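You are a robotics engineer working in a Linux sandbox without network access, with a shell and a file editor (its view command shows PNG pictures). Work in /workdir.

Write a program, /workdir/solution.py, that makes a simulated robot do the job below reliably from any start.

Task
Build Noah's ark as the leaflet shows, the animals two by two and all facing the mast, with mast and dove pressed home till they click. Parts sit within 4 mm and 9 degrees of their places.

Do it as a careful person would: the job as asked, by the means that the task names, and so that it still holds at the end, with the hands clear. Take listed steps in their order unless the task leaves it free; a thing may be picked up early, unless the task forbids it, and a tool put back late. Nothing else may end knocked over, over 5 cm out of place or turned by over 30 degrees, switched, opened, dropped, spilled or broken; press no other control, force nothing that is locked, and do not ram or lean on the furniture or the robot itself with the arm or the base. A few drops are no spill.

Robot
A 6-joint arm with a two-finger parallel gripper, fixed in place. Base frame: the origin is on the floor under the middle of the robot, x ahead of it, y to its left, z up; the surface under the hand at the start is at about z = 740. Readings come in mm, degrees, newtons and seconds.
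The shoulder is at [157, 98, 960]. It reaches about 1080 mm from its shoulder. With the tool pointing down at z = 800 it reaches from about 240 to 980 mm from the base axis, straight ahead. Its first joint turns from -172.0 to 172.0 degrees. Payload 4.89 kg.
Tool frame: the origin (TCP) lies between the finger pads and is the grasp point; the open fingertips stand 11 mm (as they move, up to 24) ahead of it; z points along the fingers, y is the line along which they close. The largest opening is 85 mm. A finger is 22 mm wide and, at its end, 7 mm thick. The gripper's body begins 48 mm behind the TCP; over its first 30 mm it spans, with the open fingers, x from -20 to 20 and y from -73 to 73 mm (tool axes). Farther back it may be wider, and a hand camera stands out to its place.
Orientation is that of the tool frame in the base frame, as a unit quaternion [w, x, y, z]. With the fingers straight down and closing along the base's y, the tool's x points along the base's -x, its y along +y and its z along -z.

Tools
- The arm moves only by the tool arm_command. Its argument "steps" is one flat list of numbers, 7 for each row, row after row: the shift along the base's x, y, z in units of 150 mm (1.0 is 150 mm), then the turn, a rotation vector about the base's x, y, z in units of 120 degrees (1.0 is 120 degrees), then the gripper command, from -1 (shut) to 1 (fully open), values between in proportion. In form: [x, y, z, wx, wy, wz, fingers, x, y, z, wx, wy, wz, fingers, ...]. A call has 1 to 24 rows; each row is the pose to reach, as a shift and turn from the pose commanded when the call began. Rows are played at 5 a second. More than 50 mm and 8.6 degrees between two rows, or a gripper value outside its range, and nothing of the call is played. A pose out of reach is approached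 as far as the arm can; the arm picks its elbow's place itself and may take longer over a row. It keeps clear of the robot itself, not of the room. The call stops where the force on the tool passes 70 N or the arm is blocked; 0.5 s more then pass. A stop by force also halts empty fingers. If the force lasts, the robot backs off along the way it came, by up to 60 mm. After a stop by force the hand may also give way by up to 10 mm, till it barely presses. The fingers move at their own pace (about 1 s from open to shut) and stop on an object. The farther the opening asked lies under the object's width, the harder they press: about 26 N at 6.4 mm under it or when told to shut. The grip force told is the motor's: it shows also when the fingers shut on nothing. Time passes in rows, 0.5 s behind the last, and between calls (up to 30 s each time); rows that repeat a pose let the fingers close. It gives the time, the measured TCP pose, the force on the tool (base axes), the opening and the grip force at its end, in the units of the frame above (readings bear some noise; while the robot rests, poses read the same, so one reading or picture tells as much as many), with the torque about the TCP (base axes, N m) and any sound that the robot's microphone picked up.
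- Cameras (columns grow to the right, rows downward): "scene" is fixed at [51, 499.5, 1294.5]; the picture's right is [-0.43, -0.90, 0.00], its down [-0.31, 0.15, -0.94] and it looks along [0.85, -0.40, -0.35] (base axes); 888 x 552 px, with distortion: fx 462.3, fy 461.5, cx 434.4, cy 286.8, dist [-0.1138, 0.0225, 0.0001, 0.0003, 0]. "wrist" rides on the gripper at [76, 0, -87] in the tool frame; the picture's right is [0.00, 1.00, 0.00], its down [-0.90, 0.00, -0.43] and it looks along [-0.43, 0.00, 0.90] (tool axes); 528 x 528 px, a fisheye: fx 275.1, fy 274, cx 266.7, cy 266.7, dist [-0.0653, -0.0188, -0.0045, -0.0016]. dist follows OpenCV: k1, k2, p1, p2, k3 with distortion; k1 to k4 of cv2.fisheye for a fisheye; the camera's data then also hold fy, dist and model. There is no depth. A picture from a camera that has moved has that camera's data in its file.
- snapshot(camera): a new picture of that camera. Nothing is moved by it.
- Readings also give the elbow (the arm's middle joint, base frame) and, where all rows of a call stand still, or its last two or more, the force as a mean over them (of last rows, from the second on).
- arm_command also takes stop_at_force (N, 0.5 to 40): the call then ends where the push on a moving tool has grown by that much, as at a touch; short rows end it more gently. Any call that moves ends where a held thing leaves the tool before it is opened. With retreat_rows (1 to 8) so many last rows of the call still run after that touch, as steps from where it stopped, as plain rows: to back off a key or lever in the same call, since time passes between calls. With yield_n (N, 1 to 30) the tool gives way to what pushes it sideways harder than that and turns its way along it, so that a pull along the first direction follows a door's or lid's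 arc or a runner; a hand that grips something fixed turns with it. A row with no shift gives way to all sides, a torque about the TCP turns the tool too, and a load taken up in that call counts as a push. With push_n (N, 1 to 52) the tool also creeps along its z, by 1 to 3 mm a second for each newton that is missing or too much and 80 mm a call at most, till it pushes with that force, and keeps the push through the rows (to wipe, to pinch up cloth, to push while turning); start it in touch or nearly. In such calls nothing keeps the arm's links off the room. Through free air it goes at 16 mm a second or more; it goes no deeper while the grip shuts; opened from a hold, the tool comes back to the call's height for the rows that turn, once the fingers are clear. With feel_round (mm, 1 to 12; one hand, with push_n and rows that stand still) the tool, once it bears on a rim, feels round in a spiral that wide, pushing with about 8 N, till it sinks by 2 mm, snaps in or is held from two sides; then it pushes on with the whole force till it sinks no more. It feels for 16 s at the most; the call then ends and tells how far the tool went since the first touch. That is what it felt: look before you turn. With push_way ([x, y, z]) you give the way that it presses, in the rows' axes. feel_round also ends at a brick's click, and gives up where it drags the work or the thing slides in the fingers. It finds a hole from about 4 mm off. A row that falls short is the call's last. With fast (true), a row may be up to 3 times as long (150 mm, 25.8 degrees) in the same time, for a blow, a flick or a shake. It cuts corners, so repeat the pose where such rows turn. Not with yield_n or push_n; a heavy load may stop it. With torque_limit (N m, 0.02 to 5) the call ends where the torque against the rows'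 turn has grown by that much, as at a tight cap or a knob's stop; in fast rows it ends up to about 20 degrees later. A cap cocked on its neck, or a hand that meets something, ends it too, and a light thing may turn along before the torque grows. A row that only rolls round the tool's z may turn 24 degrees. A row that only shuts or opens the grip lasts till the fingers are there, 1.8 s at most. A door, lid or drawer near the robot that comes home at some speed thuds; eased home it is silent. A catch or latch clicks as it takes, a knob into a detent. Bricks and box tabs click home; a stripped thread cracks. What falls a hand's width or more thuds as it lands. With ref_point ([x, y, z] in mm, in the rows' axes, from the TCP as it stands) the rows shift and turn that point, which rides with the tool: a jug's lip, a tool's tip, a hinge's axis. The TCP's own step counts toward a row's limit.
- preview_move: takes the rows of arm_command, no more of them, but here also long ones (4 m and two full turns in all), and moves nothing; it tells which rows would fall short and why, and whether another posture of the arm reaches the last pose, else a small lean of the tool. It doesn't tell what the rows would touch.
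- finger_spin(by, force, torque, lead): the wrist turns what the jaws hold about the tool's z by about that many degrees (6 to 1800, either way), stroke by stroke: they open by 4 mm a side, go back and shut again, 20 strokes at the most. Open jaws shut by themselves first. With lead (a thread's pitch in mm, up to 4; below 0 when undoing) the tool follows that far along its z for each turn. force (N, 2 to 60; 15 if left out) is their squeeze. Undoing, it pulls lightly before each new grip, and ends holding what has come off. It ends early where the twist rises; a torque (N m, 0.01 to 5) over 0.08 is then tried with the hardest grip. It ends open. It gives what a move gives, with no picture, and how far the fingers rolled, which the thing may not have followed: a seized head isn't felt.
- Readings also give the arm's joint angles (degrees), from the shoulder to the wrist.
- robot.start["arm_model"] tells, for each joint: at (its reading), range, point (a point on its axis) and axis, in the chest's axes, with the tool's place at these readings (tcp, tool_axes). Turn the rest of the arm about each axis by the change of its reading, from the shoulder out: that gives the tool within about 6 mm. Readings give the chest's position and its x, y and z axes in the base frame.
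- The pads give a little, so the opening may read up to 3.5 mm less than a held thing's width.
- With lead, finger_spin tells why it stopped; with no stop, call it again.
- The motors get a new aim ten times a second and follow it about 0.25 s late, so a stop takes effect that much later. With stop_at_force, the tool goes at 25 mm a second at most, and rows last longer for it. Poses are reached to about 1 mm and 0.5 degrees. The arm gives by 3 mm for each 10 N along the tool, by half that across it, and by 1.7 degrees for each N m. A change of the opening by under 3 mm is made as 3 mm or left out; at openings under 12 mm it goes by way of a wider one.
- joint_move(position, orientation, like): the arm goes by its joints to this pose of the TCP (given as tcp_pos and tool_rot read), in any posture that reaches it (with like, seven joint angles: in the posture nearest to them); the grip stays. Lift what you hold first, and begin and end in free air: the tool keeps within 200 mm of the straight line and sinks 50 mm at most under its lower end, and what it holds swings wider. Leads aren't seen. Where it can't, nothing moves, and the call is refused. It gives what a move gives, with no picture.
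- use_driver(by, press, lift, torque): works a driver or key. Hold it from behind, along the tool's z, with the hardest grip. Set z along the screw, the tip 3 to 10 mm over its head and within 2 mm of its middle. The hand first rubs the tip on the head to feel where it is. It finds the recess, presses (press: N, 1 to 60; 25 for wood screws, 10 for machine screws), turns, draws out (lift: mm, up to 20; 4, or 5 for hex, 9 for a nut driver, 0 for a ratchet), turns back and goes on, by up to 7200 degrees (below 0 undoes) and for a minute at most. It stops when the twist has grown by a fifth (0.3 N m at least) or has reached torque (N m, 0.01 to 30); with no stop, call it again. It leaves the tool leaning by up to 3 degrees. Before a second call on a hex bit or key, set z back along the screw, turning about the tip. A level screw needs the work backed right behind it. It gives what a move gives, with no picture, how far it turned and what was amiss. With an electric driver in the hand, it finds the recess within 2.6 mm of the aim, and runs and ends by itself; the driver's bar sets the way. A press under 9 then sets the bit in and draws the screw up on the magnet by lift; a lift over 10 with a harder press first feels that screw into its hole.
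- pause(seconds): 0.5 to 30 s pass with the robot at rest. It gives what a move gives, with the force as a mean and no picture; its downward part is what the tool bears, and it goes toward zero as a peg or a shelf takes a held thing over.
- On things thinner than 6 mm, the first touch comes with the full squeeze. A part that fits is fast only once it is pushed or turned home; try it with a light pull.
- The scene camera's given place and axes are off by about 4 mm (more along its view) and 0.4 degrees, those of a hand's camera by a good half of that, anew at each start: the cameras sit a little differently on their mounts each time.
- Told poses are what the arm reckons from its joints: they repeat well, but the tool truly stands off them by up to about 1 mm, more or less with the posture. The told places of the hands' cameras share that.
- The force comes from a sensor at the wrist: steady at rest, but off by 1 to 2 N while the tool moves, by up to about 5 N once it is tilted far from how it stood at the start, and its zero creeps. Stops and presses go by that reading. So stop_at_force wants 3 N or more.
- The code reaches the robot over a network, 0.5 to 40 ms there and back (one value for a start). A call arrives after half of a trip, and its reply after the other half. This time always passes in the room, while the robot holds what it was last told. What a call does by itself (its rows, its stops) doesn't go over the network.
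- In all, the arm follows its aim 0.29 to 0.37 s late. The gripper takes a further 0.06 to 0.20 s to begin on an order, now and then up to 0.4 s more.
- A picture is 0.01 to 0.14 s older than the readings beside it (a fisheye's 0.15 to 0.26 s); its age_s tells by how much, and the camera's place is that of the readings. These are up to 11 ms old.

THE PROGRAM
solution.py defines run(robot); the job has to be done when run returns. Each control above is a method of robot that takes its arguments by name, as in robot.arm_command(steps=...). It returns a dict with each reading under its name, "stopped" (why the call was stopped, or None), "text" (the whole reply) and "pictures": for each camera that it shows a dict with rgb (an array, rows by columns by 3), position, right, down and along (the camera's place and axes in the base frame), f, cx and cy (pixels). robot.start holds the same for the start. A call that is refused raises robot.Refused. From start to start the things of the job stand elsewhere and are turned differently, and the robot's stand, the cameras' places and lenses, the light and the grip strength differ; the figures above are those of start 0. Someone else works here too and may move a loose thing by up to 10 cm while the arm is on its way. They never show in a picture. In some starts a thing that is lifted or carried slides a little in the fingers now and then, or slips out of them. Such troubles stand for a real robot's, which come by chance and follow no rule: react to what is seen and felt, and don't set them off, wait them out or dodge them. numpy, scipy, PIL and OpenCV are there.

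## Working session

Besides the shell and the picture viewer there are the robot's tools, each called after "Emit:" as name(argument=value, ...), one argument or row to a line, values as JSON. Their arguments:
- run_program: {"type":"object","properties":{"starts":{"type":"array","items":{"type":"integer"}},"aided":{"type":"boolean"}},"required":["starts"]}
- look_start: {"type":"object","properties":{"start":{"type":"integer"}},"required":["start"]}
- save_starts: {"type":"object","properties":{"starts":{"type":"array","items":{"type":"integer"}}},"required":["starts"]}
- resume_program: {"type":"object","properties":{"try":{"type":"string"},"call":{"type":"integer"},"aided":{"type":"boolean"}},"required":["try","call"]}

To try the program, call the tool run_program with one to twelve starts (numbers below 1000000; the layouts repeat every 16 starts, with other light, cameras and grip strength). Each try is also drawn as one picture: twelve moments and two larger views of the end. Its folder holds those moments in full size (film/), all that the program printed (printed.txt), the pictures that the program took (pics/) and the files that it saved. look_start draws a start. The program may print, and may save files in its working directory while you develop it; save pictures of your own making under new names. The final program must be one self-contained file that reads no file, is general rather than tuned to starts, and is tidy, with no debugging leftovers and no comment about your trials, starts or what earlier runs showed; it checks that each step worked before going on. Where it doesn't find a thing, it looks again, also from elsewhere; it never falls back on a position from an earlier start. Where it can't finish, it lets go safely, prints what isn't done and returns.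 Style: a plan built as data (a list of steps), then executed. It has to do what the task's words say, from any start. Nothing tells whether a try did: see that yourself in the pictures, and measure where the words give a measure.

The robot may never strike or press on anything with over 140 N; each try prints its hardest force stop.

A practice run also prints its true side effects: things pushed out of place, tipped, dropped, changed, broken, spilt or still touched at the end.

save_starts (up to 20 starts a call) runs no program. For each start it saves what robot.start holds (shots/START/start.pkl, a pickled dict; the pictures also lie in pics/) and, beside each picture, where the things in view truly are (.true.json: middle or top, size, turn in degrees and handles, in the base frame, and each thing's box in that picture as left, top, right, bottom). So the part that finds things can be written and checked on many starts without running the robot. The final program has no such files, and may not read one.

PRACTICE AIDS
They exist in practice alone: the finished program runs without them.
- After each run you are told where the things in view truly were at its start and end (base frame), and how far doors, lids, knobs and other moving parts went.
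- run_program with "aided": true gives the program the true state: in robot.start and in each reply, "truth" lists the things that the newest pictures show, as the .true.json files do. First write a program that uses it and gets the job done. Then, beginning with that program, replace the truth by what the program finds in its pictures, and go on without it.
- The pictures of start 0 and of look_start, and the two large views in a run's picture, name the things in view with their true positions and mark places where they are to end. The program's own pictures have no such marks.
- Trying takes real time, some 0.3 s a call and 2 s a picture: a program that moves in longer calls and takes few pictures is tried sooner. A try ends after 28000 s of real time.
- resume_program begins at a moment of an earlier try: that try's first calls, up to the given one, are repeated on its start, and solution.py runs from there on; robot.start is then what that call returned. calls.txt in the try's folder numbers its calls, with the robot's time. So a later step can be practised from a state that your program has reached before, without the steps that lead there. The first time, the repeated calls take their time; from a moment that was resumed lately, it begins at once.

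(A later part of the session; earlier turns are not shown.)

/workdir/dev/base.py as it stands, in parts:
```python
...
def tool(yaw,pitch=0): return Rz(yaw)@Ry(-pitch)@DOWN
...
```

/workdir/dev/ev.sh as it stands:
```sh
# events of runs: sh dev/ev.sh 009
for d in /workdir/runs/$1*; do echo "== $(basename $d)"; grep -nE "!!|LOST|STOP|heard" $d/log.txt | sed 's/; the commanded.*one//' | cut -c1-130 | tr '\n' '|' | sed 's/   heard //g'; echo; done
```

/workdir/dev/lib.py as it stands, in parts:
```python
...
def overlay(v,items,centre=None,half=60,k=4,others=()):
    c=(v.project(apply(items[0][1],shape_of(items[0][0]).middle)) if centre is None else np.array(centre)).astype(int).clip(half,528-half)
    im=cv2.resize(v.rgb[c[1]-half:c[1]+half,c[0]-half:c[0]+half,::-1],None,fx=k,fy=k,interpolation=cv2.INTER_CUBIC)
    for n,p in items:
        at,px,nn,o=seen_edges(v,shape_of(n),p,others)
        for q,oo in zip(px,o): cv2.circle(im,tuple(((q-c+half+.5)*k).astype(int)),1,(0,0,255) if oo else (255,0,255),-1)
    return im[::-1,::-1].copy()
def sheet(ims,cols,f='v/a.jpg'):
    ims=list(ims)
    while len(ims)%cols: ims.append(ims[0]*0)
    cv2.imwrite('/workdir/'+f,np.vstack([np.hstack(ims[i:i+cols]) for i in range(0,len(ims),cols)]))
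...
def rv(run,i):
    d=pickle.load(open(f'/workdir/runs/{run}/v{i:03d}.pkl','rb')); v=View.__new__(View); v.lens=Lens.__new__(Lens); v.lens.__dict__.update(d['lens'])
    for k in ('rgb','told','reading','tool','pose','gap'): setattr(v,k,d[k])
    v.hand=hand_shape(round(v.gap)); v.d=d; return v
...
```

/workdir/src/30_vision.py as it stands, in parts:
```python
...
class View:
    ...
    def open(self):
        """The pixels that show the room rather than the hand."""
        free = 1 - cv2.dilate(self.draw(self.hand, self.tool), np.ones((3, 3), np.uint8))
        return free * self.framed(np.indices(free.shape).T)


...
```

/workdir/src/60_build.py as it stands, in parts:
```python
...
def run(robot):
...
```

Emit:
run_program(
  starts=[4,5,6,7,8,9,10,11,12,13,14,15],
  aided=true,
)

```text
start 4: the program ran to its end; ended at 885 s after 603 calls; force stops 0; side effects: none; picture: runs/009_start4/film.png
truly, at the start (base frame, mm): ark hull middle [639.0, 350.0, 763.0], turned -45.0 degrees; cabin gable middle [205.0, 480.0, 782.0], turned -59.0 degrees; cabin wall middle [252.0, 509.0, 764.0], turned -59.0 degrees; cabin gable middle [299.0, 538.0, 782.0], turned -59.0 degrees; cabin wall middle [346.0, 566.0, 764.0], turned -59.0 degrees; cabin roof middle [950.0, 50.0, 766.0], turned -113.0 degrees; wooden sheep middle [469.0, 244.0, 760.0], turned -57.0 degrees; wooden giraffe middle [548.0, 612.0, 782.0], turned -43.0 degrees; wooden lion middle [675.0, 96.0, 764.0], turned -6.0 degrees; wooden elephant middle [391.0, 330.0, 764.0], turned 34.0 degrees; wooden lion middle [446.0, 194.0, 764.0], turned -134.0 degrees; wooden elephant middle [572.0, 257.0, 764.0], turned -60.0 degrees; wooden sheep middle [741.0, -66.0, 760.0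], turned 99.0 degrees; wooden giraffe middle [644.0, 159.0, 782.0], turned -67.0 degrees; blue peg doll middle [727.0, -129.0, 767.0], turned -87.0 degrees; purple peg doll middle [783.0, 107.0, 767.0], turned 25.0 degrees
truly, at the end (base frame, mm): ark hull middle [635.0, 347.0, 763.0], turned -44.0 degrees; cabin wall middle [653.0, 365.0, 805.0], turned -44.0 degrees; cabin gable middle [609.0, 372.0, 813.0], turned 46.0 degrees; cabin wall middle [617.0, 328.0, 805.0], turned -44.0 degrees; cabin roof middle [635.0, 347.0, 843.0], turned 136.0 degrees; wooden sheep middle [516.0, 424.0, 796.0], turned -44.0 degrees; wooden giraffe middle [719.0, 304.0, 818.0], turned -44.0 degrees; wooden lion middle [755.0, 269.0, 800.0], turned -44.0 degrees; wooden elephant middle [553.0, 388.0, 800.0], turned -44.0 degrees; wooden lion middle [718.0, 230.0, 800.0], turned -44.0 degrees; wooden elephant middle [590.0, 427.0, 800.0], turned -44.0 degrees; wooden sheep middle [552.0, 463.0, 796.0], turned -44.0 degrees; wooden giraffe middle [681.0, 265.0, 818.0], turned -44.0 degrees; blue peg doll middle [486.0, 460.0, 803.0], turned -38.0 degrees; purple peg doll middle [514.0, 491.0, 803.0], turned -41.0 degrees; lookout ring middle [770.0, 218.0, 866.0], turned 147.0 degrees
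gable: it does not go home
mast: it is out of place
rainbow: it is out of place
Not in place: mast, rainbow

start 5: the program ran to its end; ended at 876 s after 545 calls; force stops 0; side effects: none; picture: runs/009_start5/film.png
truly, at the start (base frame, mm): ark hull middle [754.0, 369.0, 763.0], turned -43.0 degrees; cabin gable middle [345.0, 428.0, 782.0], turned -45.0 degrees; cabin wall middle [383.0, 467.0, 764.0], turned -45.0 degrees; cabin gable middle [422.0, 506.0, 782.0], turned -45.0 degrees; cabin wall middle [461.0, 545.0, 764.0], turned -45.0 degrees; cabin roof middle [978.0, 147.0, 766.0], turned -36.0 degrees; wooden sheep middle [616.0, 252.0, 760.0], turned 92.0 degrees; wooden giraffe middle [586.0, 588.0, 782.0], turned 111.0 degrees; wooden lion middle [494.0, 412.0, 764.0], turned -3.0 degrees; wooden elephant middle [528.0, 254.0, 764.0], turned 32.0 degrees; wooden lion middle [670.0, 279.0, 764.0], turned -45.0 degrees; wooden elephant middle [700.0, 175.0, 764.0], turned -149.0 degrees; wooden sheep middle [887.0, -113.0, 760.0], turned -43.0 degrees; wooden giraffe middle [749.0, 127.0, 782.0], turned -24.0 degrees; blue peg doll middle [696.0, 114.0, 767.0], turned -113.0 degrees; purple peg doll middle [834.0, 128.0, 767.0], turned -6.0 degrees
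truly, at the end (base frame, mm): ark hull middle [754.0, 369.0, 763.0], turned -42.0 degrees; cabin gable middle [781.0, 345.0, 813.0], turned 48.0 degrees; cabin wall middle [771.0, 388.0, 805.0], turned -42.0 degrees; cabin gable middle [728.0, 393.0, 813.0], turned 48.0 degrees; cabin wall middle [737.0, 350.0, 805.0], turned -43.0 degrees; cabin roof middle [754.0, 369.0, 843.0], turned 138.0 degrees; wooden sheep middle [632.0, 443.0, 796.0], turned -43.0 degrees; wooden giraffe middle [803.0, 288.0, 818.0], turned -42.0 degrees; wooden lion middle [876.0, 293.0, 800.0], turned -43.0 degrees; wooden elephant middle [707.0, 448.0, 800.0], turned -42.0 degrees; wooden lion middle [839.0, 254.0, 800.0], turned -43.0 degrees; wooden elephant middle [671.0, 408.0, 800.0], turned -43.0 degrees; wooden sheep middle [668.0, 483.0, 796.0], turned -43.0 degrees; wooden giraffe middle [838.0, 327.0, 818.0], turned -43.0 degrees; blue peg doll middle [602.0, 480.0, 803.0], turned -40.0 degrees; purple peg doll middle [630.0, 511.0, 803.0], turned -43.0 degrees
gable: it does not sit right
rainbow: it does not sit right
The ark is built.

start 6: the program ran to its end; ended at 758 s after 442 calls; force stops 0; side effects: none; picture: runs/009_start6/film.png
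truly, at the start (base frame, mm): ark hull middle [714.0, 467.0, 763.0], turned -45.0 degrees; cabin gable middle [338.0, 627.0, 782.0], turned -46.0 degrees; cabin wall middle [377.0, 665.0, 764.0], turned -46.0 degrees; cabin gable middle [417.0, 703.0, 782.0], turned -46.0 degrees; cabin wall middle [457.0, 741.0, 764.0], turned -46.0 degrees; cabin roof middle [1051.0, 141.0, 766.0], turned 156.0 degrees; wooden sheep middle [690.0, 659.0, 760.0], turned 76.0 degrees; wooden giraffe middle [499.0, 490.0, 782.0], turned 155.0 degrees; wooden lion middle [689.0, 202.0, 764.0], turned -39.0 degrees; wooden elephant middle [593.0, 333.0, 764.0], turned -49.0 degrees; wooden lion middle [613.0, 388.0, 764.0], turned 79.0 degrees; wooden elephant middle [933.0, 277.0, 764.0], turned -95.0 degrees; wooden sheep middle [651.0, 294.0, 760.0], turned 25.0 degrees; wooden giraffe middle [718.0, 254.0, 782.0], turned 173.0 degrees; blue peg doll middle [770.0, 132.0, 767.0], turned -54.0 degrees; purple peg doll middle [890.0, 208.0, 767.0], turned 130.0 degrees
truly, at the end (base frame, mm): ark hull middle [714.0, 466.0, 763.0], turned -45.0 degrees; cabin gable middle [739.0, 441.0, 813.0], turned 45.0 degrees; cabin wall middle [732.0, 484.0, 805.0], turned -45.0 degrees; cabin gable middle [688.0, 492.0, 813.0], turned 45.0 degrees; cabin wall middle [696.0, 448.0, 805.0], turned -45.0 degrees; cabin roof middle [1083.0, 56.0, 761.0], turned 111.0 degrees; wooden sheep middle [595.0, 546.0, 796.0], turned -45.0 degrees; wooden giraffe middle [796.0, 421.0, 818.0], turned -45.0 degrees; wooden lion middle [794.0, 347.0, 800.0], turned -45.0 degrees; wooden elephant middle [633.0, 509.0, 800.0], turned -45.0 degrees; wooden lion middle [832.0, 385.0, 800.0], turned -45.0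 degrees; wooden elephant middle [671.0, 547.0, 800.0], turned -45.0 degrees; wooden sheep middle [634.0, 584.0, 796.0], turned -45.0 degrees; wooden giraffe middle [758.0, 384.0, 818.0], turned -45.0 degrees; blue peg doll middle [566.0, 583.0, 803.0], turned -39.0 degrees; purple peg doll middle [596.0, 613.0, 803.0], turned -45.0 degrees
roof: it is not in the fingers
roof: there is no way to grasp it
Not in place: roof

start 7: the program ran to its end; ended at 755 s after 440 calls; force stops 0; side effects: none; picture: runs/009_start7/film.png
truly, at the start (base frame, mm): ark hull middle [679.0, 291.0, 763.0], turned -45.0 degrees; cabin gable middle [278.0, 451.0, 782.0], turned -53.0 degrees; cabin wall middle [322.0, 483.0, 764.0], turned -53.0 degrees; cabin gable middle [366.0, 516.0, 782.0], turned -53.0 degrees; cabin wall middle [410.0, 549.0, 764.0], turned -53.0 degrees; cabin roof middle [1017.0, -18.0, 766.0], turned -50.0 degrees; wooden sheep middle [422.0, 232.0, 760.0], turned -84.0 degrees; wooden giraffe middle [396.0, 371.0, 782.0], turned 147.0 degrees; wooden lion middle [499.0, 265.0, 764.0], turned -142.0 degrees; wooden elephant middle [547.0, 120.0, 764.0], turned -82.0 degrees; wooden lion middle [579.0, 229.0, 764.0], turned 14.0 degrees; wooden elephant middle [714.0, 74.0, 764.0], turned -10.0 degrees; wooden sheep middle [616.0, 66.0, 760.0], turned 147.0 degrees; wooden giraffe middle [678.0, 9.0, 782.0], turned -179.0 degrees; blue peg doll middle [885.0, -161.0, 767.0], turned 28.0 degrees; purple peg doll middle [803.0, -183.0, 767.0], turned 72.0 degrees
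truly, at the end (base frame, mm): ark hull middle [679.0, 290.0, 763.0], turned -45.0 degrees; cabin wall middle [698.0, 309.0, 805.0], turned -45.0 degrees; cabin gable middle [653.0, 316.0, 813.0], turned 45.0 degrees; cabin wall middle [661.0, 272.0, 805.0], turned -45.0 degrees; cabin roof middle [679.0, 291.0, 843.0], turned 135.0 degrees; wooden sheep middle [599.0, 408.0, 796.0], turned -45.0 degrees; wooden giraffe middle [761.0, 245.0, 818.0], turned -45.0 degrees; wooden lion middle [759.0, 172.0, 800.0], turned -45.0 degrees; wooden elephant middle [598.0, 333.0, 800.0], turned -45.0 degrees; wooden lion middle [798.0, 209.0, 800.0], turned -45.0 degrees; wooden elephant middle [636.0, 371.0, 800.0], turned -45.0 degrees; wooden sheep middle [561.0, 370.0, 796.0], turned -45.0 degrees; wooden giraffe middle [724.0, 207.0, 818.0], turned -45.0 degrees; blue peg doll middle [532.0, 407.0, 803.0], turned -86.0 degrees; purple peg doll middle [561.0, 438.0, 803.0], turned -46.0 degrees; lookout ring middle [811.0, 158.0, 866.0], turned -7.0 degrees
The ark is built.

start 8: the program ran to its end; ended at 789 s after 477 calls; force stops 0; side effects: none; picture: runs/009_start8/film.png
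truly, at the start (base frame, mm): ark hull middle [794.0, -65.0, 763.0], turned -90.0 degrees; cabin gable middle [640.0, 267.0, 782.0], turned -72.0 degrees; cabin wall middle [692.0, 284.0, 764.0], turned -72.0 degrees; cabin gable middle [744.0, 301.0, 782.0], turned -72.0 degrees; cabin wall middle [797.0, 318.0, 764.0], turned -72.0 degrees; cabin roof middle [800.0, -386.0, 766.0], turned -52.0 degrees; wooden sheep middle [613.0, -65.0, 760.0], turned 71.0 degrees; wooden giraffe middle [547.0, 93.0, 782.0], turned -133.0 degrees; wooden lion middle [649.0, 32.0, 764.0], turned -44.0 degrees; wooden elephant middle [906.0, 91.0, 764.0], turned 25.0 degrees; wooden lion middle [668.0, -292.0, 764.0], turned 5.0 degrees; wooden elephant middle [621.0, -222.0, 764.0], turned 128.0 degrees; wooden sheep middle [573.0, -161.0, 760.0], turned -148.0 degrees; wooden giraffe middle [628.0, 90.0, 782.0], turned 132.0 degrees; blue peg doll middle [788.0, -493.0, 767.0], turned -50.0 degrees; purple peg doll middle [530.0, -335.0, 767.0], turned -176.0 degrees
truly, at the end (base frame, mm): ark hull middle [794.0, -65.0, 763.0], turned -90.0 degrees; cabin gable middle [794.0, -101.0, 813.0], turned 0.0 degrees; cabin wall middle [819.0, -65.0, 806.0], turned -90.0 degrees; cabin gable middle [794.0, -29.0, 813.0], turned 0.0 degrees; cabin wall middle [768.0, -65.0, 805.0], turned -90.0 degrees; cabin roof middle [794.0, -65.0, 843.0], turned 90.0 degrees; wooden sheep middle [822.0, 74.0, 796.0], turned -90.0 degrees; wooden giraffe middle [766.0, -155.0, 818.0], turned -90.0 degrees; wooden lion middle [820.0, -206.0, 800.0], turned -91.0 degrees; wooden elephant middle [768.0, 23.0, 800.0], turned -90.0 degrees; wooden lion middle [766.0, -206.0, 800.0], turned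 -90.0 degrees; wooden elephant middle [822.0, 23.0, 800.0], turned -91.0 degrees; wooden sheep middle [768.0, 76.0, 796.0], turned -90.0 degrees; wooden giraffe middle [820.0, -156.0, 818.0], turned -90.0 degrees; blue peg doll middle [785.0, -405.0, 751.0], turned 48.0 degrees; purple peg doll middle [816.0, 122.0, 803.0], turned -91.0 degrees
blue doll: it is not in the fingers
blue doll: there is no way to grasp it
Not in place: blue doll

start 9: the program ran to its end; ended at 741 s after 467 calls; force stops 0; side effects: none; picture: runs/009_start9/film.png
truly, at the start (base frame, mm): ark hull middle [843.0, 63.0, 763.0], turned -87.0 degrees; cabin gable middle [687.0, 392.0, 782.0], turned -87.0 degrees; cabin wall middle [742.0, 395.0, 764.0], turned -87.0 degrees; cabin gable middle [797.0, 398.0, 782.0], turned -87.0 degrees; cabin wall middle [852.0, 402.0, 764.0], turned -87.0 degrees; cabin roof middle [856.0, -243.0, 766.0], turned -92.0 degrees; wooden sheep middle [697.0, 116.0, 760.0], turned -80.0 degrees; wooden giraffe middle [953.0, 229.0, 782.0], turned 82.0 degrees; wooden lion middle [615.0, -146.0, 764.0], turned -64.0 degrees; wooden elephant middle [711.0, 16.0, 764.0], turned -103.0 degrees; wooden lion middle [595.0, 264.0, 764.0], turned -103.0 degrees; wooden elephant middle [651.0, 129.0, 764.0], turned -87.0 degrees; wooden sheep middle [599.0, 90.0, 760.0], turned 172.0 degrees; wooden giraffe middle [710.0, 189.0, 782.0], turned -107.0 degrees; blue peg doll middle [697.0, -223.0, 767.0], turned 89.0 degrees; purple peg doll middle [690.0, -60.0, 767.0], turned 29.0 degrees
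truly, at the end (base frame, mm): ark hull middle [843.0, 63.0, 763.0], turned -87.0 degrees; cabin gable middle [845.0, 26.0, 813.0], turned 3.0 degrees; cabin wall middle [869.0, 64.0, 805.0], turned -87.0 degrees; cabin gable middle [841.0, 99.0, 813.0], turned 3.0 degrees; cabin wall middle [817.0, 61.0, 805.0], turned -87.0 degrees; cabin roof middle [843.0, 63.0, 844.0], turned 93.0 degrees; wooden sheep middle [809.0, 201.0, 796.0], turned -87.0 degrees; wooden giraffe middle [875.0, -25.0, 818.0], turned -87.0 degrees; wooden lion middle [824.0, -79.0, 800.0], turned -87.0 degrees; wooden elephant middle [866.0, 152.0, 800.0], turned -87.0 degrees; wooden lion middle [878.0, -75.0, 800.0], turned -86.0 degrees; wooden elephant middle [811.0, 149.0, 800.0], turned -87.0 degrees; wooden sheep middle [862.0, 204.0, 796.0], turned -87.0 degrees; wooden giraffe middle [821.0, -29.0, 818.0], turned -86.0 degrees; blue peg doll middle [811.0, 249.0, 803.0], turned -87.0 degrees; purple peg doll middle [854.0, 251.0, 803.0], turned -87.0 degrees
The ark is built.

start 10: the program ran to its end; ended at 682 s after 413 calls; force stops 0; side effects: none; picture: runs/009_start10/film.png
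truly, at the start (base frame, mm): ark hull middle [714.0, 255.0, 763.0], turned -45.0 degrees; cabin gable middle [388.0, 438.0, 782.0], turned -42.0 degrees; cabin wall middle [425.0, 479.0, 764.0], turned -42.0 degrees; cabin gable middle [462.0, 520.0, 782.0], turned -42.0 degrees; cabin wall middle [499.0, 561.0, 764.0], turned -42.0 degrees; cabin roof middle [972.0, -6.0, 766.0], turned 39.0 degrees; wooden sheep middle [385.0, 282.0, 760.0], turned -108.0 degrees; wooden giraffe middle [352.0, 326.0, 782.0], turned 152.0 degrees; wooden lion middle [765.0, -58.0, 764.0], turned 94.0 degrees; wooden elephant middle [471.0, 310.0, 764.0], turned 154.0 degrees; wooden lion middle [626.0, 145.0, 764.0], turned 24.0 degrees; wooden elephant middle [531.0, 198.0, 764.0], turned 47.0 degrees; wooden sheep middle [668.0, 25.0, 760.0], turned 24.0 degrees; wooden giraffe middle [739.0, -154.0, 782.0], turned -34.0 degrees; blue peg doll middle [701.0, 63.0, 767.0], turned -60.0 degrees; purple peg doll middle [820.0, -192.0, 767.0], turned 143.0 degrees
truly, at the end (base frame, mm): ark hull middle [714.0, 255.0, 763.0], turned -45.0 degrees; cabin wall middle [733.0, 273.0, 805.0], turned -45.0 degrees; cabin gable middle [689.0, 280.0, 813.0], turned 45.0 degrees; cabin wall middle [696.0, 236.0, 805.0], turned -45.0 degrees; cabin roof middle [714.0, 255.0, 843.0], turned -45.0 degrees; wooden sheep middle [596.0, 335.0, 796.0], turned -45.0 degrees; wooden giraffe middle [797.0, 210.0, 818.0], turned -45.0 degrees; wooden lion middle [794.0, 136.0, 800.0], turned -45.0 degrees; wooden elephant middle [634.0, 297.0, 800.0], turned -45.0 degrees; wooden lion middle [832.0, 174.0, 800.0], turned -45.0 degrees; wooden elephant middle [671.0, 335.0, 800.0], turned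 -45.0 degrees; wooden sheep middle [634.0, 372.0, 796.0], turned -45.0 degrees; wooden giraffe middle [758.0, 171.0, 818.0], turned -45.0 degrees; blue peg doll middle [567.0, 372.0, 803.0], turned -43.0 degrees; purple peg doll middle [597.0, 402.0, 803.0], turned -44.0 degrees; lookout ring middle [821.0, -197.0, 748.0], turned 162.0 degrees
ring: it has been moved
ring: there is no way to grasp it
Not in place: ring, dove

start 11: the program ran to its end; ended at 751 s after 439 calls; force stops 0; side effects: none; picture: runs/009_start11/film.png
truly, at the start (base frame, mm): ark hull middle [660.0, 394.0, 763.0], turned -47.0 degrees; cabin gable middle [239.0, 544.0, 782.0], turned -53.0 degrees; cabin wall middle [283.0, 577.0, 764.0], turned -53.0 degrees; cabin gable middle [327.0, 610.0, 782.0], turned -53.0 degrees; cabin wall middle [371.0, 643.0, 764.0], turned -53.0 degrees; cabin roof middle [873.0, 140.0, 766.0], turned 132.0 degrees; wooden sheep middle [642.0, 197.0, 760.0], turned -144.0 degrees; wooden giraffe middle [495.0, 389.0, 782.0], turned -34.0 degrees; wooden lion middle [377.0, 385.0, 764.0], turned 49.0 degrees; wooden elephant middle [414.0, 347.0, 764.0], turned 12.0 degrees; wooden lion middle [497.0, 272.0, 764.0], turned 8.0 degrees; wooden elephant middle [374.0, 293.0, 764.0], turned 108.0 degrees; wooden sheep middle [572.0, 236.0, 760.0], turned 39.0 degrees; wooden giraffe middle [637.0, 111.0, 782.0], turned -151.0 degrees; blue peg doll middle [810.0, 12.0, 767.0], turned -123.0 degrees; purple peg doll middle [950.0, 34.0, 767.0], turned -130.0 degrees
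truly, at the end (base frame, mm): ark hull middle [660.0, 394.0, 763.0], turned -47.0 degrees; cabin wall middle [678.0, 411.0, 805.0], turned -47.0 degrees; cabin gable middle [635.0, 420.0, 813.0], turned 43.0 degrees; cabin wall middle [641.0, 376.0, 805.0], turned -47.0 degrees; cabin roof middle [659.0, 394.0, 843.0], turned -47.0 degrees; wooden sheep middle [545.0, 477.0, 796.0], turned -47.0 degrees; wooden giraffe middle [701.0, 309.0, 818.0], turned -47.0 degrees; wooden lion middle [775.0, 309.0, 800.0], turned -47.0 degrees; wooden elephant middle [619.0, 476.0, 800.0], turned -47.0 degrees; wooden lion middle [736.0, 272.0, 800.0], turned -48.0 degrees; wooden elephant middle [580.0, 439.0, 800.0], turned -47.0 degrees; wooden sheep middle [585.0, 514.0, 796.0], turned -47.0 degrees; wooden giraffe middle [742.0, 345.0, 818.0], turned -47.0 degrees; blue peg doll middle [517.0, 516.0, 803.0], turned -48.0 degrees; purple peg doll middle [548.0, 545.0, 803.0], turned -48.0 degrees; lookout ring middle [786.0, 257.0, 866.0], turned 97.0 degrees
The ark is built.

start 12: the program ran to its end; ended at 928 s after 514 calls; force stops 0; side effects: none; picture: runs/009_start12/film.png
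truly, at the start (base frame, mm): ark hull middle [650.0, 359.0, 763.0], turned -46.0 degrees; cabin gable middle [265.0, 547.0, 782.0], turned -68.0 degrees; cabin wall middle [316.0, 567.0, 764.0], turned -68.0 degrees; cabin gable middle [367.0, 588.0, 782.0], turned -68.0 degrees; cabin wall middle [418.0, 608.0, 764.0], turned -68.0 degrees; cabin roof middle [922.0, 165.0, 766.0], turned -23.0 degrees; wooden sheep middle [381.0, 379.0, 760.0], turned -129.0 degrees; wooden giraffe middle [491.0, 216.0, 782.0], turned 149.0 degrees; wooden lion middle [459.0, 377.0, 764.0], turned 85.0 degrees; wooden elephant middle [504.0, 311.0, 764.0], turned 88.0 degrees; wooden lion middle [683.0, 14.0, 764.0], turned 29.0 degrees; wooden elephant middle [540.0, 256.0, 764.0], turned 143.0 degrees; wooden sheep middle [698.0, 137.0, 760.0], turned 132.0 degrees; wooden giraffe middle [989.0, -25.0, 782.0], turned 128.0 degrees; blue peg doll middle [760.0, 46.0, 767.0], turned 100.0 degrees; purple peg doll middle [852.0, 82.0, 767.0], turned -63.0 degrees
truly, at the end (base frame, mm): ark hull middle [650.0, 359.0, 763.0], turned -46.0 degrees; cabin gable middle [675.0, 333.0, 813.0], turned 44.0 degrees; cabin wall middle [669.0, 377.0, 805.0], turned -46.0 degrees; cabin gable middle [625.0, 385.0, 813.0], turned 44.0 degrees; cabin wall middle [632.0, 341.0, 805.0], turned -46.0 degrees; cabin roof middle [650.0, 359.0, 843.0], turned 134.0 degrees; wooden sheep middle [459.0, 493.0, 759.0], turned 86.0 degrees; wooden giraffe middle [694.0, 275.0, 818.0], turned -46.0 degrees; wooden lion middle [768.0, 276.0, 800.0], turned -46.0 degrees; wooden elephant middle [608.0, 440.0, 800.0], turned -46.0 degrees; wooden lion middle [729.0, 238.0, 800.0], turned -46.0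 degrees; wooden elephant middle [569.0, 403.0, 800.0], turned -46.0 degrees; wooden sheep middle [572.0, 478.0, 796.0], turned -46.0 degrees; wooden giraffe middle [732.0, 313.0, 818.0], turned -46.0 degrees; blue peg doll middle [505.0, 479.0, 803.0], turned -47.0 degrees; purple peg doll middle [535.0, 508.0, 803.0], turned -43.0 degrees
sheep: it is not in the fingers
sheep: there is no way to grasp it
rainbow: it has been moved
rainbow: it does not sit right
Not in place: sheep

start 13: the program ran to its end; ended at 730 s after 431 calls; force stops 0; side effects: none; picture: runs/009_start13/film.png
truly, at the start (base frame, mm): ark hull middle [792.0, 399.0, 763.0], turned -46.0 degrees; cabin gable middle [386.0, 537.0, 782.0], turned -47.0 degrees; cabin wall middle [426.0, 574.0, 764.0], turned -47.0 degrees; cabin gable middle [466.0, 612.0, 782.0], turned -47.0 degrees; cabin wall middle [506.0, 649.0, 764.0], turned -47.0 degrees; cabin roof middle [1102.0, 58.0, 766.0], turned 5.0 degrees; wooden sheep middle [566.0, 267.0, 760.0], turned -54.0 degrees; wooden giraffe middle [626.0, 332.0, 782.0], turned -108.0 degrees; wooden lion middle [757.0, 258.0, 764.0], turned -60.0 degrees; wooden elephant middle [707.0, 141.0, 764.0], turned 137.0 degrees; wooden lion middle [651.0, 216.0, 764.0], turned 98.0 degrees; wooden elephant middle [687.0, 268.0, 764.0], turned 34.0 degrees; wooden sheep middle [591.0, 445.0, 760.0], turned 113.0 degrees; wooden giraffe middle [815.0, 82.0, 782.0], turned -24.0 degrees; blue peg doll middle [959.0, 184.0, 767.0], turned -171.0 degrees; purple peg doll middle [914.0, 103.0, 767.0], turned 0.0 degrees
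truly, at the end (base frame, mm): ark hull middle [792.0, 399.0, 763.0], turned -46.0 degrees; cabin gable middle [817.0, 373.0, 813.0], turned 44.0 degrees; cabin wall middle [811.0, 416.0, 805.0], turned -46.0 degrees; cabin gable middle [767.0, 425.0, 813.0], turned 44.0 degrees; cabin wall middle [774.0, 380.0, 805.0], turned -46.0 degrees; cabin roof middle [792.0, 399.0, 843.0], turned -46.0 degrees; wooden sheep middle [715.0, 518.0, 796.0], turned -46.0 degrees; wooden giraffe middle [874.0, 352.0, 818.0], turned -46.0 degrees; wooden lion middle [909.0, 315.0, 800.0], turned -46.0 degrees; wooden elephant middle [712.0, 443.0, 800.0], turned -46.0 degrees; wooden lion middle [870.0, 278.0, 800.0], turned -46.0 degrees; wooden elephant middle [751.0, 480.0, 800.0], turned -47.0 degrees; wooden sheep middle [676.0, 481.0, 796.0], turned -46.0 degrees; wooden giraffe middle [835.0, 315.0, 818.0], turned -46.0 degrees; blue peg doll middle [647.0, 520.0, 803.0], turned -45.0 degrees; purple peg doll middle [678.0, 548.0, 803.0], turned -167.0 degrees
The ark is built.

start 14: the program ran to its end; ended at 740 s after 435 calls; force stops 0; side effects: none; picture: runs/009_start14/film.png
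truly, at the start (base frame, mm): ark hull middle [700.0, 343.0, 763.0], turned -48.0 degrees; cabin gable middle [374.0, 489.0, 782.0], turned -30.0 degrees; cabin wall middle [401.0, 537.0, 764.0], turned -30.0 degrees; cabin gable middle [428.0, 584.0, 782.0], turned -30.0 degrees; cabin wall middle [456.0, 632.0, 764.0], turned -30.0 degrees; cabin roof middle [1029.0, 60.0, 766.0], turned 60.0 degrees; wooden sheep middle [584.0, 258.0, 760.0], turned 104.0 degrees; wooden giraffe middle [500.0, 348.0, 782.0], turned 102.0 degrees; wooden lion middle [536.0, 195.0, 764.0], turned -164.0 degrees; wooden elephant middle [338.0, 374.0, 764.0], turned -52.0 degrees; wooden lion middle [825.0, -114.0, 764.0], turned -55.0 degrees; wooden elephant middle [700.0, 160.0, 764.0], turned 5.0 degrees; wooden sheep middle [649.0, 221.0, 760.0], turned -180.0 degrees; wooden giraffe middle [761.0, 77.0, 782.0], turned 92.0 degrees; blue peg doll middle [618.0, 52.0, 767.0], turned 76.0 degrees; purple peg doll middle [905.0, -97.0, 767.0], turned -21.0 degrees
truly, at the end (base frame, mm): ark hull middle [700.0, 343.0, 763.0], turned -48.0 degrees; cabin wall middle [718.0, 360.0, 805.0], turned -48.0 degrees; cabin gable middle [675.0, 370.0, 813.0], turned 42.0 degrees; cabin wall middle [680.0, 325.0, 805.0], turned -48.0 degrees; cabin roof middle [699.0, 343.0, 843.0], turned -48.0 degrees; wooden sheep middle [625.0, 464.0, 796.0], turned -48.0 degrees; wooden giraffe middle [781.0, 295.0, 818.0], turned -48.0 degrees; wooden lion middle [815.0, 256.0, 800.0], turned -48.0 degrees; wooden elephant middle [621.0, 390.0, 800.0], turned -47.0 degrees; wooden lion middle [775.0, 220.0, 800.0], turned -48.0 degrees; wooden elephant middle [661.0, 426.0, 800.0], turned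 -48.0 degrees; wooden sheep middle [586.0, 428.0, 796.0], turned -48.0 degrees; wooden giraffe middle [740.0, 258.0, 818.0], turned -48.0 degrees; blue peg doll middle [559.0, 467.0, 803.0], turned -48.0 degrees; purple peg doll middle [590.0, 496.0, 803.0], turned -49.0 degrees; lookout ring middle [825.0, 205.0, 866.0], turned 158.0 degrees
The ark is built.

start 15: the program ran to its end; ended at 744 s after 442 calls; force stops 0; side effects: none; picture: runs/009_start15/film.png
truly, at the start (base frame, mm): ark hull middle [665.0, 361.0, 763.0], turned -46.0 degrees; cabin gable middle [293.0, 458.0, 782.0], turned -29.0 degrees; cabin wall middle [320.0, 506.0, 764.0], turned -29.0 degrees; cabin gable middle [347.0, 554.0, 782.0], turned -29.0 degrees; cabin wall middle [373.0, 602.0, 764.0], turned -29.0 degrees; cabin roof middle [974.0, 100.0, 766.0], turned -8.0 degrees; wooden sheep middle [422.0, 436.0, 760.0], turned -96.0 degrees; wooden giraffe middle [665.0, 536.0, 782.0], turned 53.0 degrees; wooden lion middle [521.0, 220.0, 764.0], turned 172.0 degrees; wooden elephant middle [561.0, 244.0, 764.0], turned 145.0 degrees; wooden lion middle [677.0, 167.0, 764.0], turned -126.0 degrees; wooden elephant middle [751.0, -54.0, 764.0], turned 111.0 degrees; wooden sheep middle [651.0, 99.0, 760.0], turned 35.0 degrees; wooden giraffe middle [852.0, 150.0, 782.0], turned -57.0 degrees; blue peg doll middle [802.0, 121.0, 767.0], turned -66.0 degrees; purple peg doll middle [776.0, 63.0, 767.0], turned 102.0 degrees
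truly, at the end (base frame, mm): ark hull middle [665.0, 361.0, 763.0], turned -46.0 degrees; cabin wall middle [684.0, 380.0, 805.0], turned -46.0 degrees; cabin gable middle [641.0, 388.0, 813.0], turned 44.0 degrees; cabin wall middle [647.0, 343.0, 805.0], turned -46.0 degrees; cabin roof middle [666.0, 361.0, 843.0], turned 134.0 degrees; wooden sheep middle [548.0, 443.0, 796.0], turned -46.0 degrees; wooden giraffe middle [747.0, 315.0, 818.0], turned -46.0 degrees; wooden lion middle [743.0, 241.0, 800.0], turned -46.0 degrees; wooden elephant middle [624.0, 443.0, 800.0], turned -47.0 degrees; wooden lion middle [783.0, 279.0, 800.0], turned -46.0 degrees; wooden elephant middle [586.0, 405.0, 800.0], turned -46.0 degrees; wooden sheep middle [588.0, 481.0, 796.0], turned -46.0 degrees; wooden giraffe middle [709.0, 277.0, 818.0], turned -46.0 degrees; blue peg doll middle [520.0, 481.0, 803.0], turned -44.0 degrees; purple peg doll middle [550.0, 510.0, 803.0], turned -46.0 degrees; lookout ring middle [794.0, 227.0, 866.0], turned -9.0 degrees
mast: it is out of place
Not in place: mast
```

```bash
cd /workdir; sh dev/ev.sh 009
```

```text
== 009_start10
227:snap|236:#70 LOST ring [889.68, -194.61, 748.33]|237:!! ring: it has been moved|239:!! ring: there is no way to grasp it|288:!! Not in place: ring, dove|
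== 009_start11
216:snap|237:pop|239:snap, snap|295:!! The ark is built.|
== 009_start12
149:STOP stopped in row 9: the held thing left the tool|150:LOST sheep [474.56, 429.0, 811.32]|151:!! sheep: it is not in the fingers|165:!! sheep: there is no way to grasp it|214:snap|235:pop|237:snap, snap|248:!! rainbow: it has been moved|263:LOST rainbow [693.01, 400.7, 838.01]|264:!! rainbow: it does not sit right|313:!! Not in place: sheep|
== 009_start13
206:snap|232:snap|288:!! The ark is built.|
== 009_start14
208:snap|230:snap|286:!! The ark is built.|
== 009_start15
226:snap|251:snap|301:!! mast: it is out of place|308:!! Not in place: mast|
== 009_start4
129:!! gable: it does not go home|372:snap|394:snap|444:!! mast: it is out of place|451:!! rainbow: it is out of place|452:!! Not in place: mast, rainbow|
== 009_start5
63:!! gable: it does not sit right|289:snap|316:snap|337:!! rainbow: it does not sit right|394:!! The ark is built.|
== 009_start6
82:thud|83:STOP stopped in row 9: the held thing left the tool 0.0 thud|84:LOST roof [1036.54, 160.76, 926.89]|85:!! roof: it is not in the fingers|87:!! roof: there is no way to grasp it|220:snap|233:pop|235:snap|243:pop|245:snap, snap|251:pop|305:!! Not in place: roof|
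== 009_start7
209:snap|236:snap|292:!! The ark is built.|
== 009_start8
207:thud|208:STOP stopped in row 11: the held thing left the tool 0.0 thud|209:LOST blue doll [829.45, -384.58, 873.84]|210:!! blue doll: it is not in the fingers|222:!! blue doll: there is no way to grasp it|235:snap|255:pop|261:snap, snap|315:!! Not in place: blue doll|
== 009_start9
248:snap|270:snap|326:!! The ark is built.|
```

```bash
cd /workdir && sed -n 2p runs/009_start4/log.txt | cut -c1-220; sed -n '28,140p' runs/009_start4/log.txt | grep -v eased | cut -c1-130
```

```text
#3 #4 #5 #6 #7 #8 hull [0.87, 0.98] [639.28, 349.82, 740.0] -45.03 [0.29, 0.98, 2.28, -0.14, -0.12, 0.1, 0.0, 0.0, -0.0, 0.0, 0.0, 0.0, 0.34, 0.57]
  found dove [691.93, -5.53, 740.46] -31.95 0.01 0.89
gable t 75.9 grasp [-0.0, 0.0, 60.44] 0.0 [664.72, 324.35, 776.0]
#16    refit rack [-0.17, -0.1, 0.0] [0.0, 0.0, 0.05] 0.95
   refit gable [0.05, -0.05, -0.0] [0.05, 0.03, -0.57] 0.69
   grip 6.1 [-0.01, 0.09, 0.28] [0.15, -0.24, -0.17]
#17    in hand [0.01, -0.24, -0.26] [0.02, 0.05, -0.04] 0.88
   refit hull [-0.03, -0.12, -0.0] [0.0, 0.0, 0.01] 0.96
   feel 0 0 True [0.3, -0.2, -0.3] [0.19, -0.27, 9.18]
   pushed [-0.63, -0.52, 6.23] 838.3 None
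   ease [3.2, 1.0, 1.3] [-0.25, 0.49, 1.68] [0.1, -0.26, 0.01]
   pushed [0.17, 0.11, 6.91] 838.1 None
   ease [0.7, 0.1, 3.1] [-0.25, 0.55, 1.68] [0.14, 0.25, 0.01]
#18    refit gable [0.02, 0.25, -0.82] [-0.18, 0.29, -0.06] 0.9
   placed gable [-0.25, 0.02, 0.86] 0.35
gable t 134.5 grasp [-0.0, 0.0, 60.44] 0.0 [613.72, 375.22, 776.0]
#19    refit rack [0.08, 0.42, -0.0] [0.0, -0.0, -0.08] 0.89
   refit gable [-0.33, 0.27, 0.01] [-0.01, -0.0, -0.54] 0.81
   grip 6.1 [-0.03, 0.08, 0.35] [-0.05, 0.23, -0.06]
#20    in hand [-0.02, -0.17, -0.2] [0.0, -0.02, -0.03] 0.87
   refit hull [-0.09, 0.16, 0.0] [0.0, -0.0, -0.02] 0.94
   feel 0 0 True [0.2, 0.7, 1.1] [0.69, -0.18, 14.31]
   pushed [-0.32, 0.17, 7.29] 850.8 None
   ease [-0.3, 0.0, 3.4] [0.34, 0.17, 14.21] [0.17, -0.15, -0.06]
#21    in hand [-0.04, 0.1, 5.72] [-0.09, 0.05, -0.16] 0.85
#22    in hand [-0.03, 0.1, -0.35] [-0.07, -0.05, -0.12] 0.85
   refit hull [-0.04, -0.12, 0.0] [0.0, -0.0, 0.09] 0.92
   feel 0 0 True [-0.1, 0.6, 0.7] [0.51, -0.03, 19.98]
   pushed [-0.21, 0.29, 7.46] 851.0 None
   ease [2.0, 0.8, 2.6] [0.53, 0.35, 19.78] [-0.09, -0.32, 0.03]
#23    in hand [-0.02, 0.06, 1.37] [-0.06, 0.01, -0.11] 0.88
#24    in hand [-0.02, 0.03, -0.96] [-0.02, -0.02, -0.04] 0.85
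   refit hull [-0.13, -0.13, 0.0] [0.0, -0.0, 0.0] 0.94
   feel 1.5 0 True [2.0, 1.8, -1.1] [0.11, -0.26, 20.99]
   pushed [0.62, 0.52, 7.41] 850.7 None
   ease [2.7, 0.6, 1.8] [-0.09, 0.15, 19.99] [0.27, 0.49, -0.23]
   pushed [0.5, 0.1, 7.5] 850.7 None
   ease [-0.1, -0.3, 4.3] [-0.19, 0.15, 19.99] [-0.01, 0.87, -0.23]
#25    in hand [-0.01, 0.06, 1.4] [-0.02, 0.05, 0.0] 0.88
#26    in hand [-0.02, 0.03, -0.78] [-0.02, 0.05, -0.02] 0.9
   refit hull [0.01, -0.52, 0.0] [0.0, 0.0, 0.14] 0.91
   feel -1.5 0 True [0.3, -0.1, 0.9] [0.44, -0.25, 20.61]
   pushed [-0.21, -0.23, 7.21] 850.8 None
   ease [0.8, 0.3, 1.0] [0.65, -0.18, 20.71] [-0.16, 0.23, 0.02]
#27    in hand [-0.02, -0.04, 0.45] [-0.01, 0.01, -0.04] 0.9
#28    in hand [-0.01, 0.0, -0.94] [0.01, -0.01, 0.02] 0.83
   refit hull [-0.04, 0.1, 0.0] [0.0, -0.0, 0.04] 0.91
   feel 0 1.5 True [2.4, 0.5, -0.9] [-0.02, 0.91, 22.12]
   pushed [0.9, -0.59, 7.29] 850.7 None
   ease [2.8, 0.0, 2.1] [-0.06, 0.77, 20.12] [-0.05, 0.28, -0.08]
   pushed [0.64, -0.84, 7.32] 850.7 None
   ease [0.8, -0.7, 5.0] [0.02, 0.63, 20.12] [0.01, 0.43, -0.19]
#29    in hand [-0.01, 0.02, 1.14] [0.01, 0.05, 0.04] 0.87
#30    in hand [-0.01, -0.03, -0.75] [-0.0, 0.01, 0.03] 0.84
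   refit hull [-0.17, -0.76, 0.0] [0.0, -0.0, 0.15] 0.92
   feel 0 -1.5 True [0.8, 1.4, -1.2] [0.23, -0.25, 22.11]
   pushed [-0.36, 1.14, 6.85] 850.7 None
   ease [-0.2, 1.4, 1.1] [0.4, 0.08, 20.51] [-0.12, 0.19, 0.09]
   pushed [-0.38, 0.25, 7.53] 850.6 None
   ease [0.8, 0.5, 3.7] [0.26, 0.37, 20.41] [-0.12, 0.19, 0.09]
#31    in hand [-0.02, -0.05, 0.93] [-0.01, 0.06, -0.02] 0.83
#32    in hand [-0.01, 0.02, -1.01] [-0.02, 0.02, -0.01] 0.87
   refit hull [-0.28, -0.11, 0.0] [0.0, -0.0, -0.02] 0.93
   feel 3 0 True [0.6, 0.3, -0.9] [-2.95, -0.34, 22.83]
   pushed [0.02, 0.62, 6.91] 850.5 None
   ease [1.9, 2.6, 1.5] [-3.48, -0.08, 20.23] [-0.22, -0.04, 0.19]
   pushed [-0.3, 0.18, 7.13] 850.5 None
   ease [1.5, 0.9, 3.2] [-3.67, -0.3, 20.13] [-0.62, 0.04, 0.23]
#33    in hand [-0.01, 0.07, 0.08] [-0.04, 0.05, 0.02] 0.85
#34    in hand [-0.01, -0.05, 1.92] [-0.0, 0.07, -0.02] 0.85
   refit hull [0.12, -2.85, 0.0] [0.0, 0.0, 0.92] 0.92
   feel -3 0 True [0.2, -0.1, 0.5] [1.08, -0.15, 22.43]
   pushed [-0.42, -0.74, 7.42] 850.6 None
   ease [0.5, -0.3, 2.6] [1.03, 0.51, 22.33] [0.23, 0.31, -0.18]
#35    in hand [0.01, 0.11, 0.07] [0.01, 0.04, 0.08] 0.8
#36    in hand [-0.01, -0.03, -0.67] [-0.03, -0.04, -0.01] 0.77
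   refit hull [-0.07, -0.42, 0.0] [0.0, -0.0, -0.02] 0.91
!! gable: it does not go home
#37    in hand [-0.02, -0.09, -1.74] [-0.02, -0.01, 0.02] 0.72
   refit rack [0.24, -0.15, -0.0] [0.0, -0.0, -0.01] 0.87
   feel 0 0 True [0.3, 0.3, 0.9] [-0.26, 0.46, 18.37]
   pushed [-0.14, -0.21, 7.27] 819.4 None
   ease [-0.3, -0.4, 2.6] [-0.18, 0.06, 18.37] [-0.12, 0.18, 0.11]
#38    in hand [-0.02, -0.09, -0.28] [0.03, 0.01, 0.03] 0.79
#39    in hand [-0.01, -0.05, 0.08] [0.01, 0.0, 0.02] 0.73
   refit rack [0.19, 0.11, -0.0] [0.0, -0.0, 0.03] 0.84
   feel 0 0 True [0.4, 0.5, 0.3] [0.55, -0.53, 18.17]
```

```bash
cd /workdir && cat > dev/sv.py <<'EOF'
# show views: python dev/sv.py run i j k ... [-n name] : full or cropped with overlay
import sys
exec(open('/workdir/dev/lib.py').read())
args=sys.argv[1:]; ims=[]; half=110; run=None; name=None
for a in args:
    if '_start' in a: run=a
    elif a.startswith('h='): half=int(a[2:])
    elif a.startswith('n='): name=a[2:].replace('_',' ')
    else:
        v=rv(run,int(a)); d=v.d
        if name and name!='held': items=[(n,p) for n,p in d['things'] if n==name]
        elif d['held']: items=[(d['held'][0],v.tool@d['held'][1])]
        else: items=[]
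        if len(items)>1: items.sort(key=lambda it:np.linalg.norm(it[1][:3,3]-v.tool[:3,3]))
        im=overlay(v,items,centre=None if items and half<264 else (264,264),half=half,k=max(1,round(440/half/2)))
        im=cv2.resize(im,(480,480)); cv2.putText(im,run[-7:]+' #'+a,(5,20),0,.6,(0,255,0),2); ims.append(im)
sheet(ims,min(3,len(ims)))
EOF
timeout 100 python dev/sv.py 009_start4 h=120 19 20 21 22 23 37; sed -n '140,175p' runs/009_start4/log.txt | grep -v eased | cut -c1-130
```

```text
   feel 0 0 True [0.4, 0.5, 0.3] [0.55, -0.53, 18.17]
   pushed [0.25, 0.11, 7.1] 819.4 None
   ease [1.1, 1.3, 2.8] [0.77, -1.02, 18.07] [-0.25, 0.26, 0.02]
#40    in hand [-0.01, -0.03, 0.05] [0.03, 0.02, -0.0] 0.74
#41    in hand [-0.03, 0.0, -0.35] [0.02, 0.03, 0.03] 0.77
   refit rack [0.03, -0.8, -0.0] [0.0, -0.0, -0.01] 0.86
   feel 1.5 0 True [0.4, -0.3, 0.2] [-0.91, -0.05, 17.87]
   pushed [-0.1, -0.89, 7.41] 819.4 None
   ease [0.5, 0.8, 3.0] [-0.97, -0.36, 17.87] [0.07, -0.21, 0.16]
#42    in hand [-0.01, -0.02, -0.3] [0.02, -0.05, 0.01] 0.76
#43    in hand [-0.03, -0.0, 0.06] [0.03, 0.03, 0.01] 0.74
   refit rack [-0.43, -0.06, -0.0] [0.0, -0.0, 0.1] 0.84
   feel -1.5 0 True [0.5, 0.5, 0.3] [1.14, -0.74, 17.33]
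   pushed [0.28, -0.24, 7.57] 819.3 None
   ease [0.6, 0.4, 1.9] [1.19, -0.68, 17.44] [-0.51, 0.68, -0.02]
#44    in hand [-0.03, 0.01, 0.04] [0.02, 0.03, 0.02] 0.77
#45    in hand [-0.02, -0.06, 0.07] [0.01, 0.02, 0.04] 0.75
   refit rack [-0.33, -1.6, -0.0] [0.0, -0.0, -0.11] 0.87
   feel 0 1.5 True [-0.3, 0.3, 0.8] [0.43, 2.14, 17.44]
   pushed [-0.93, -0.37, 7.08] 819.1 None
   ease [-1.0, 0.1, 2.9] [0.59, 2.02, 17.45] [-0.24, -0.15, 0.16]
#46    in hand [-0.0, 0.14, -0.29] [0.02, -0.05, 0.09] 0.81
#47    in hand [-0.02, -0.09, 0.25] [-0.03, 0.01, -0.08] 0.78
   refit rack [0.2, 1.72, -0.0] [-0.0, -0.0, -0.01] 0.92
   feel 0 -1.5 True [-0.1, 0.5, 0.1] [-0.46, -0.79, 17.61]
   pushed [0.15, 0.13, 7.6] 819.3 None
   ease [1.3, 2.3, 2.1] [-0.63, -1.04, 17.6] [0.01, 0.01, -0.14]
#48    in hand [-0.01, 0.04, -0.12] [-0.02, -0.03, -0.02] 0.75
```

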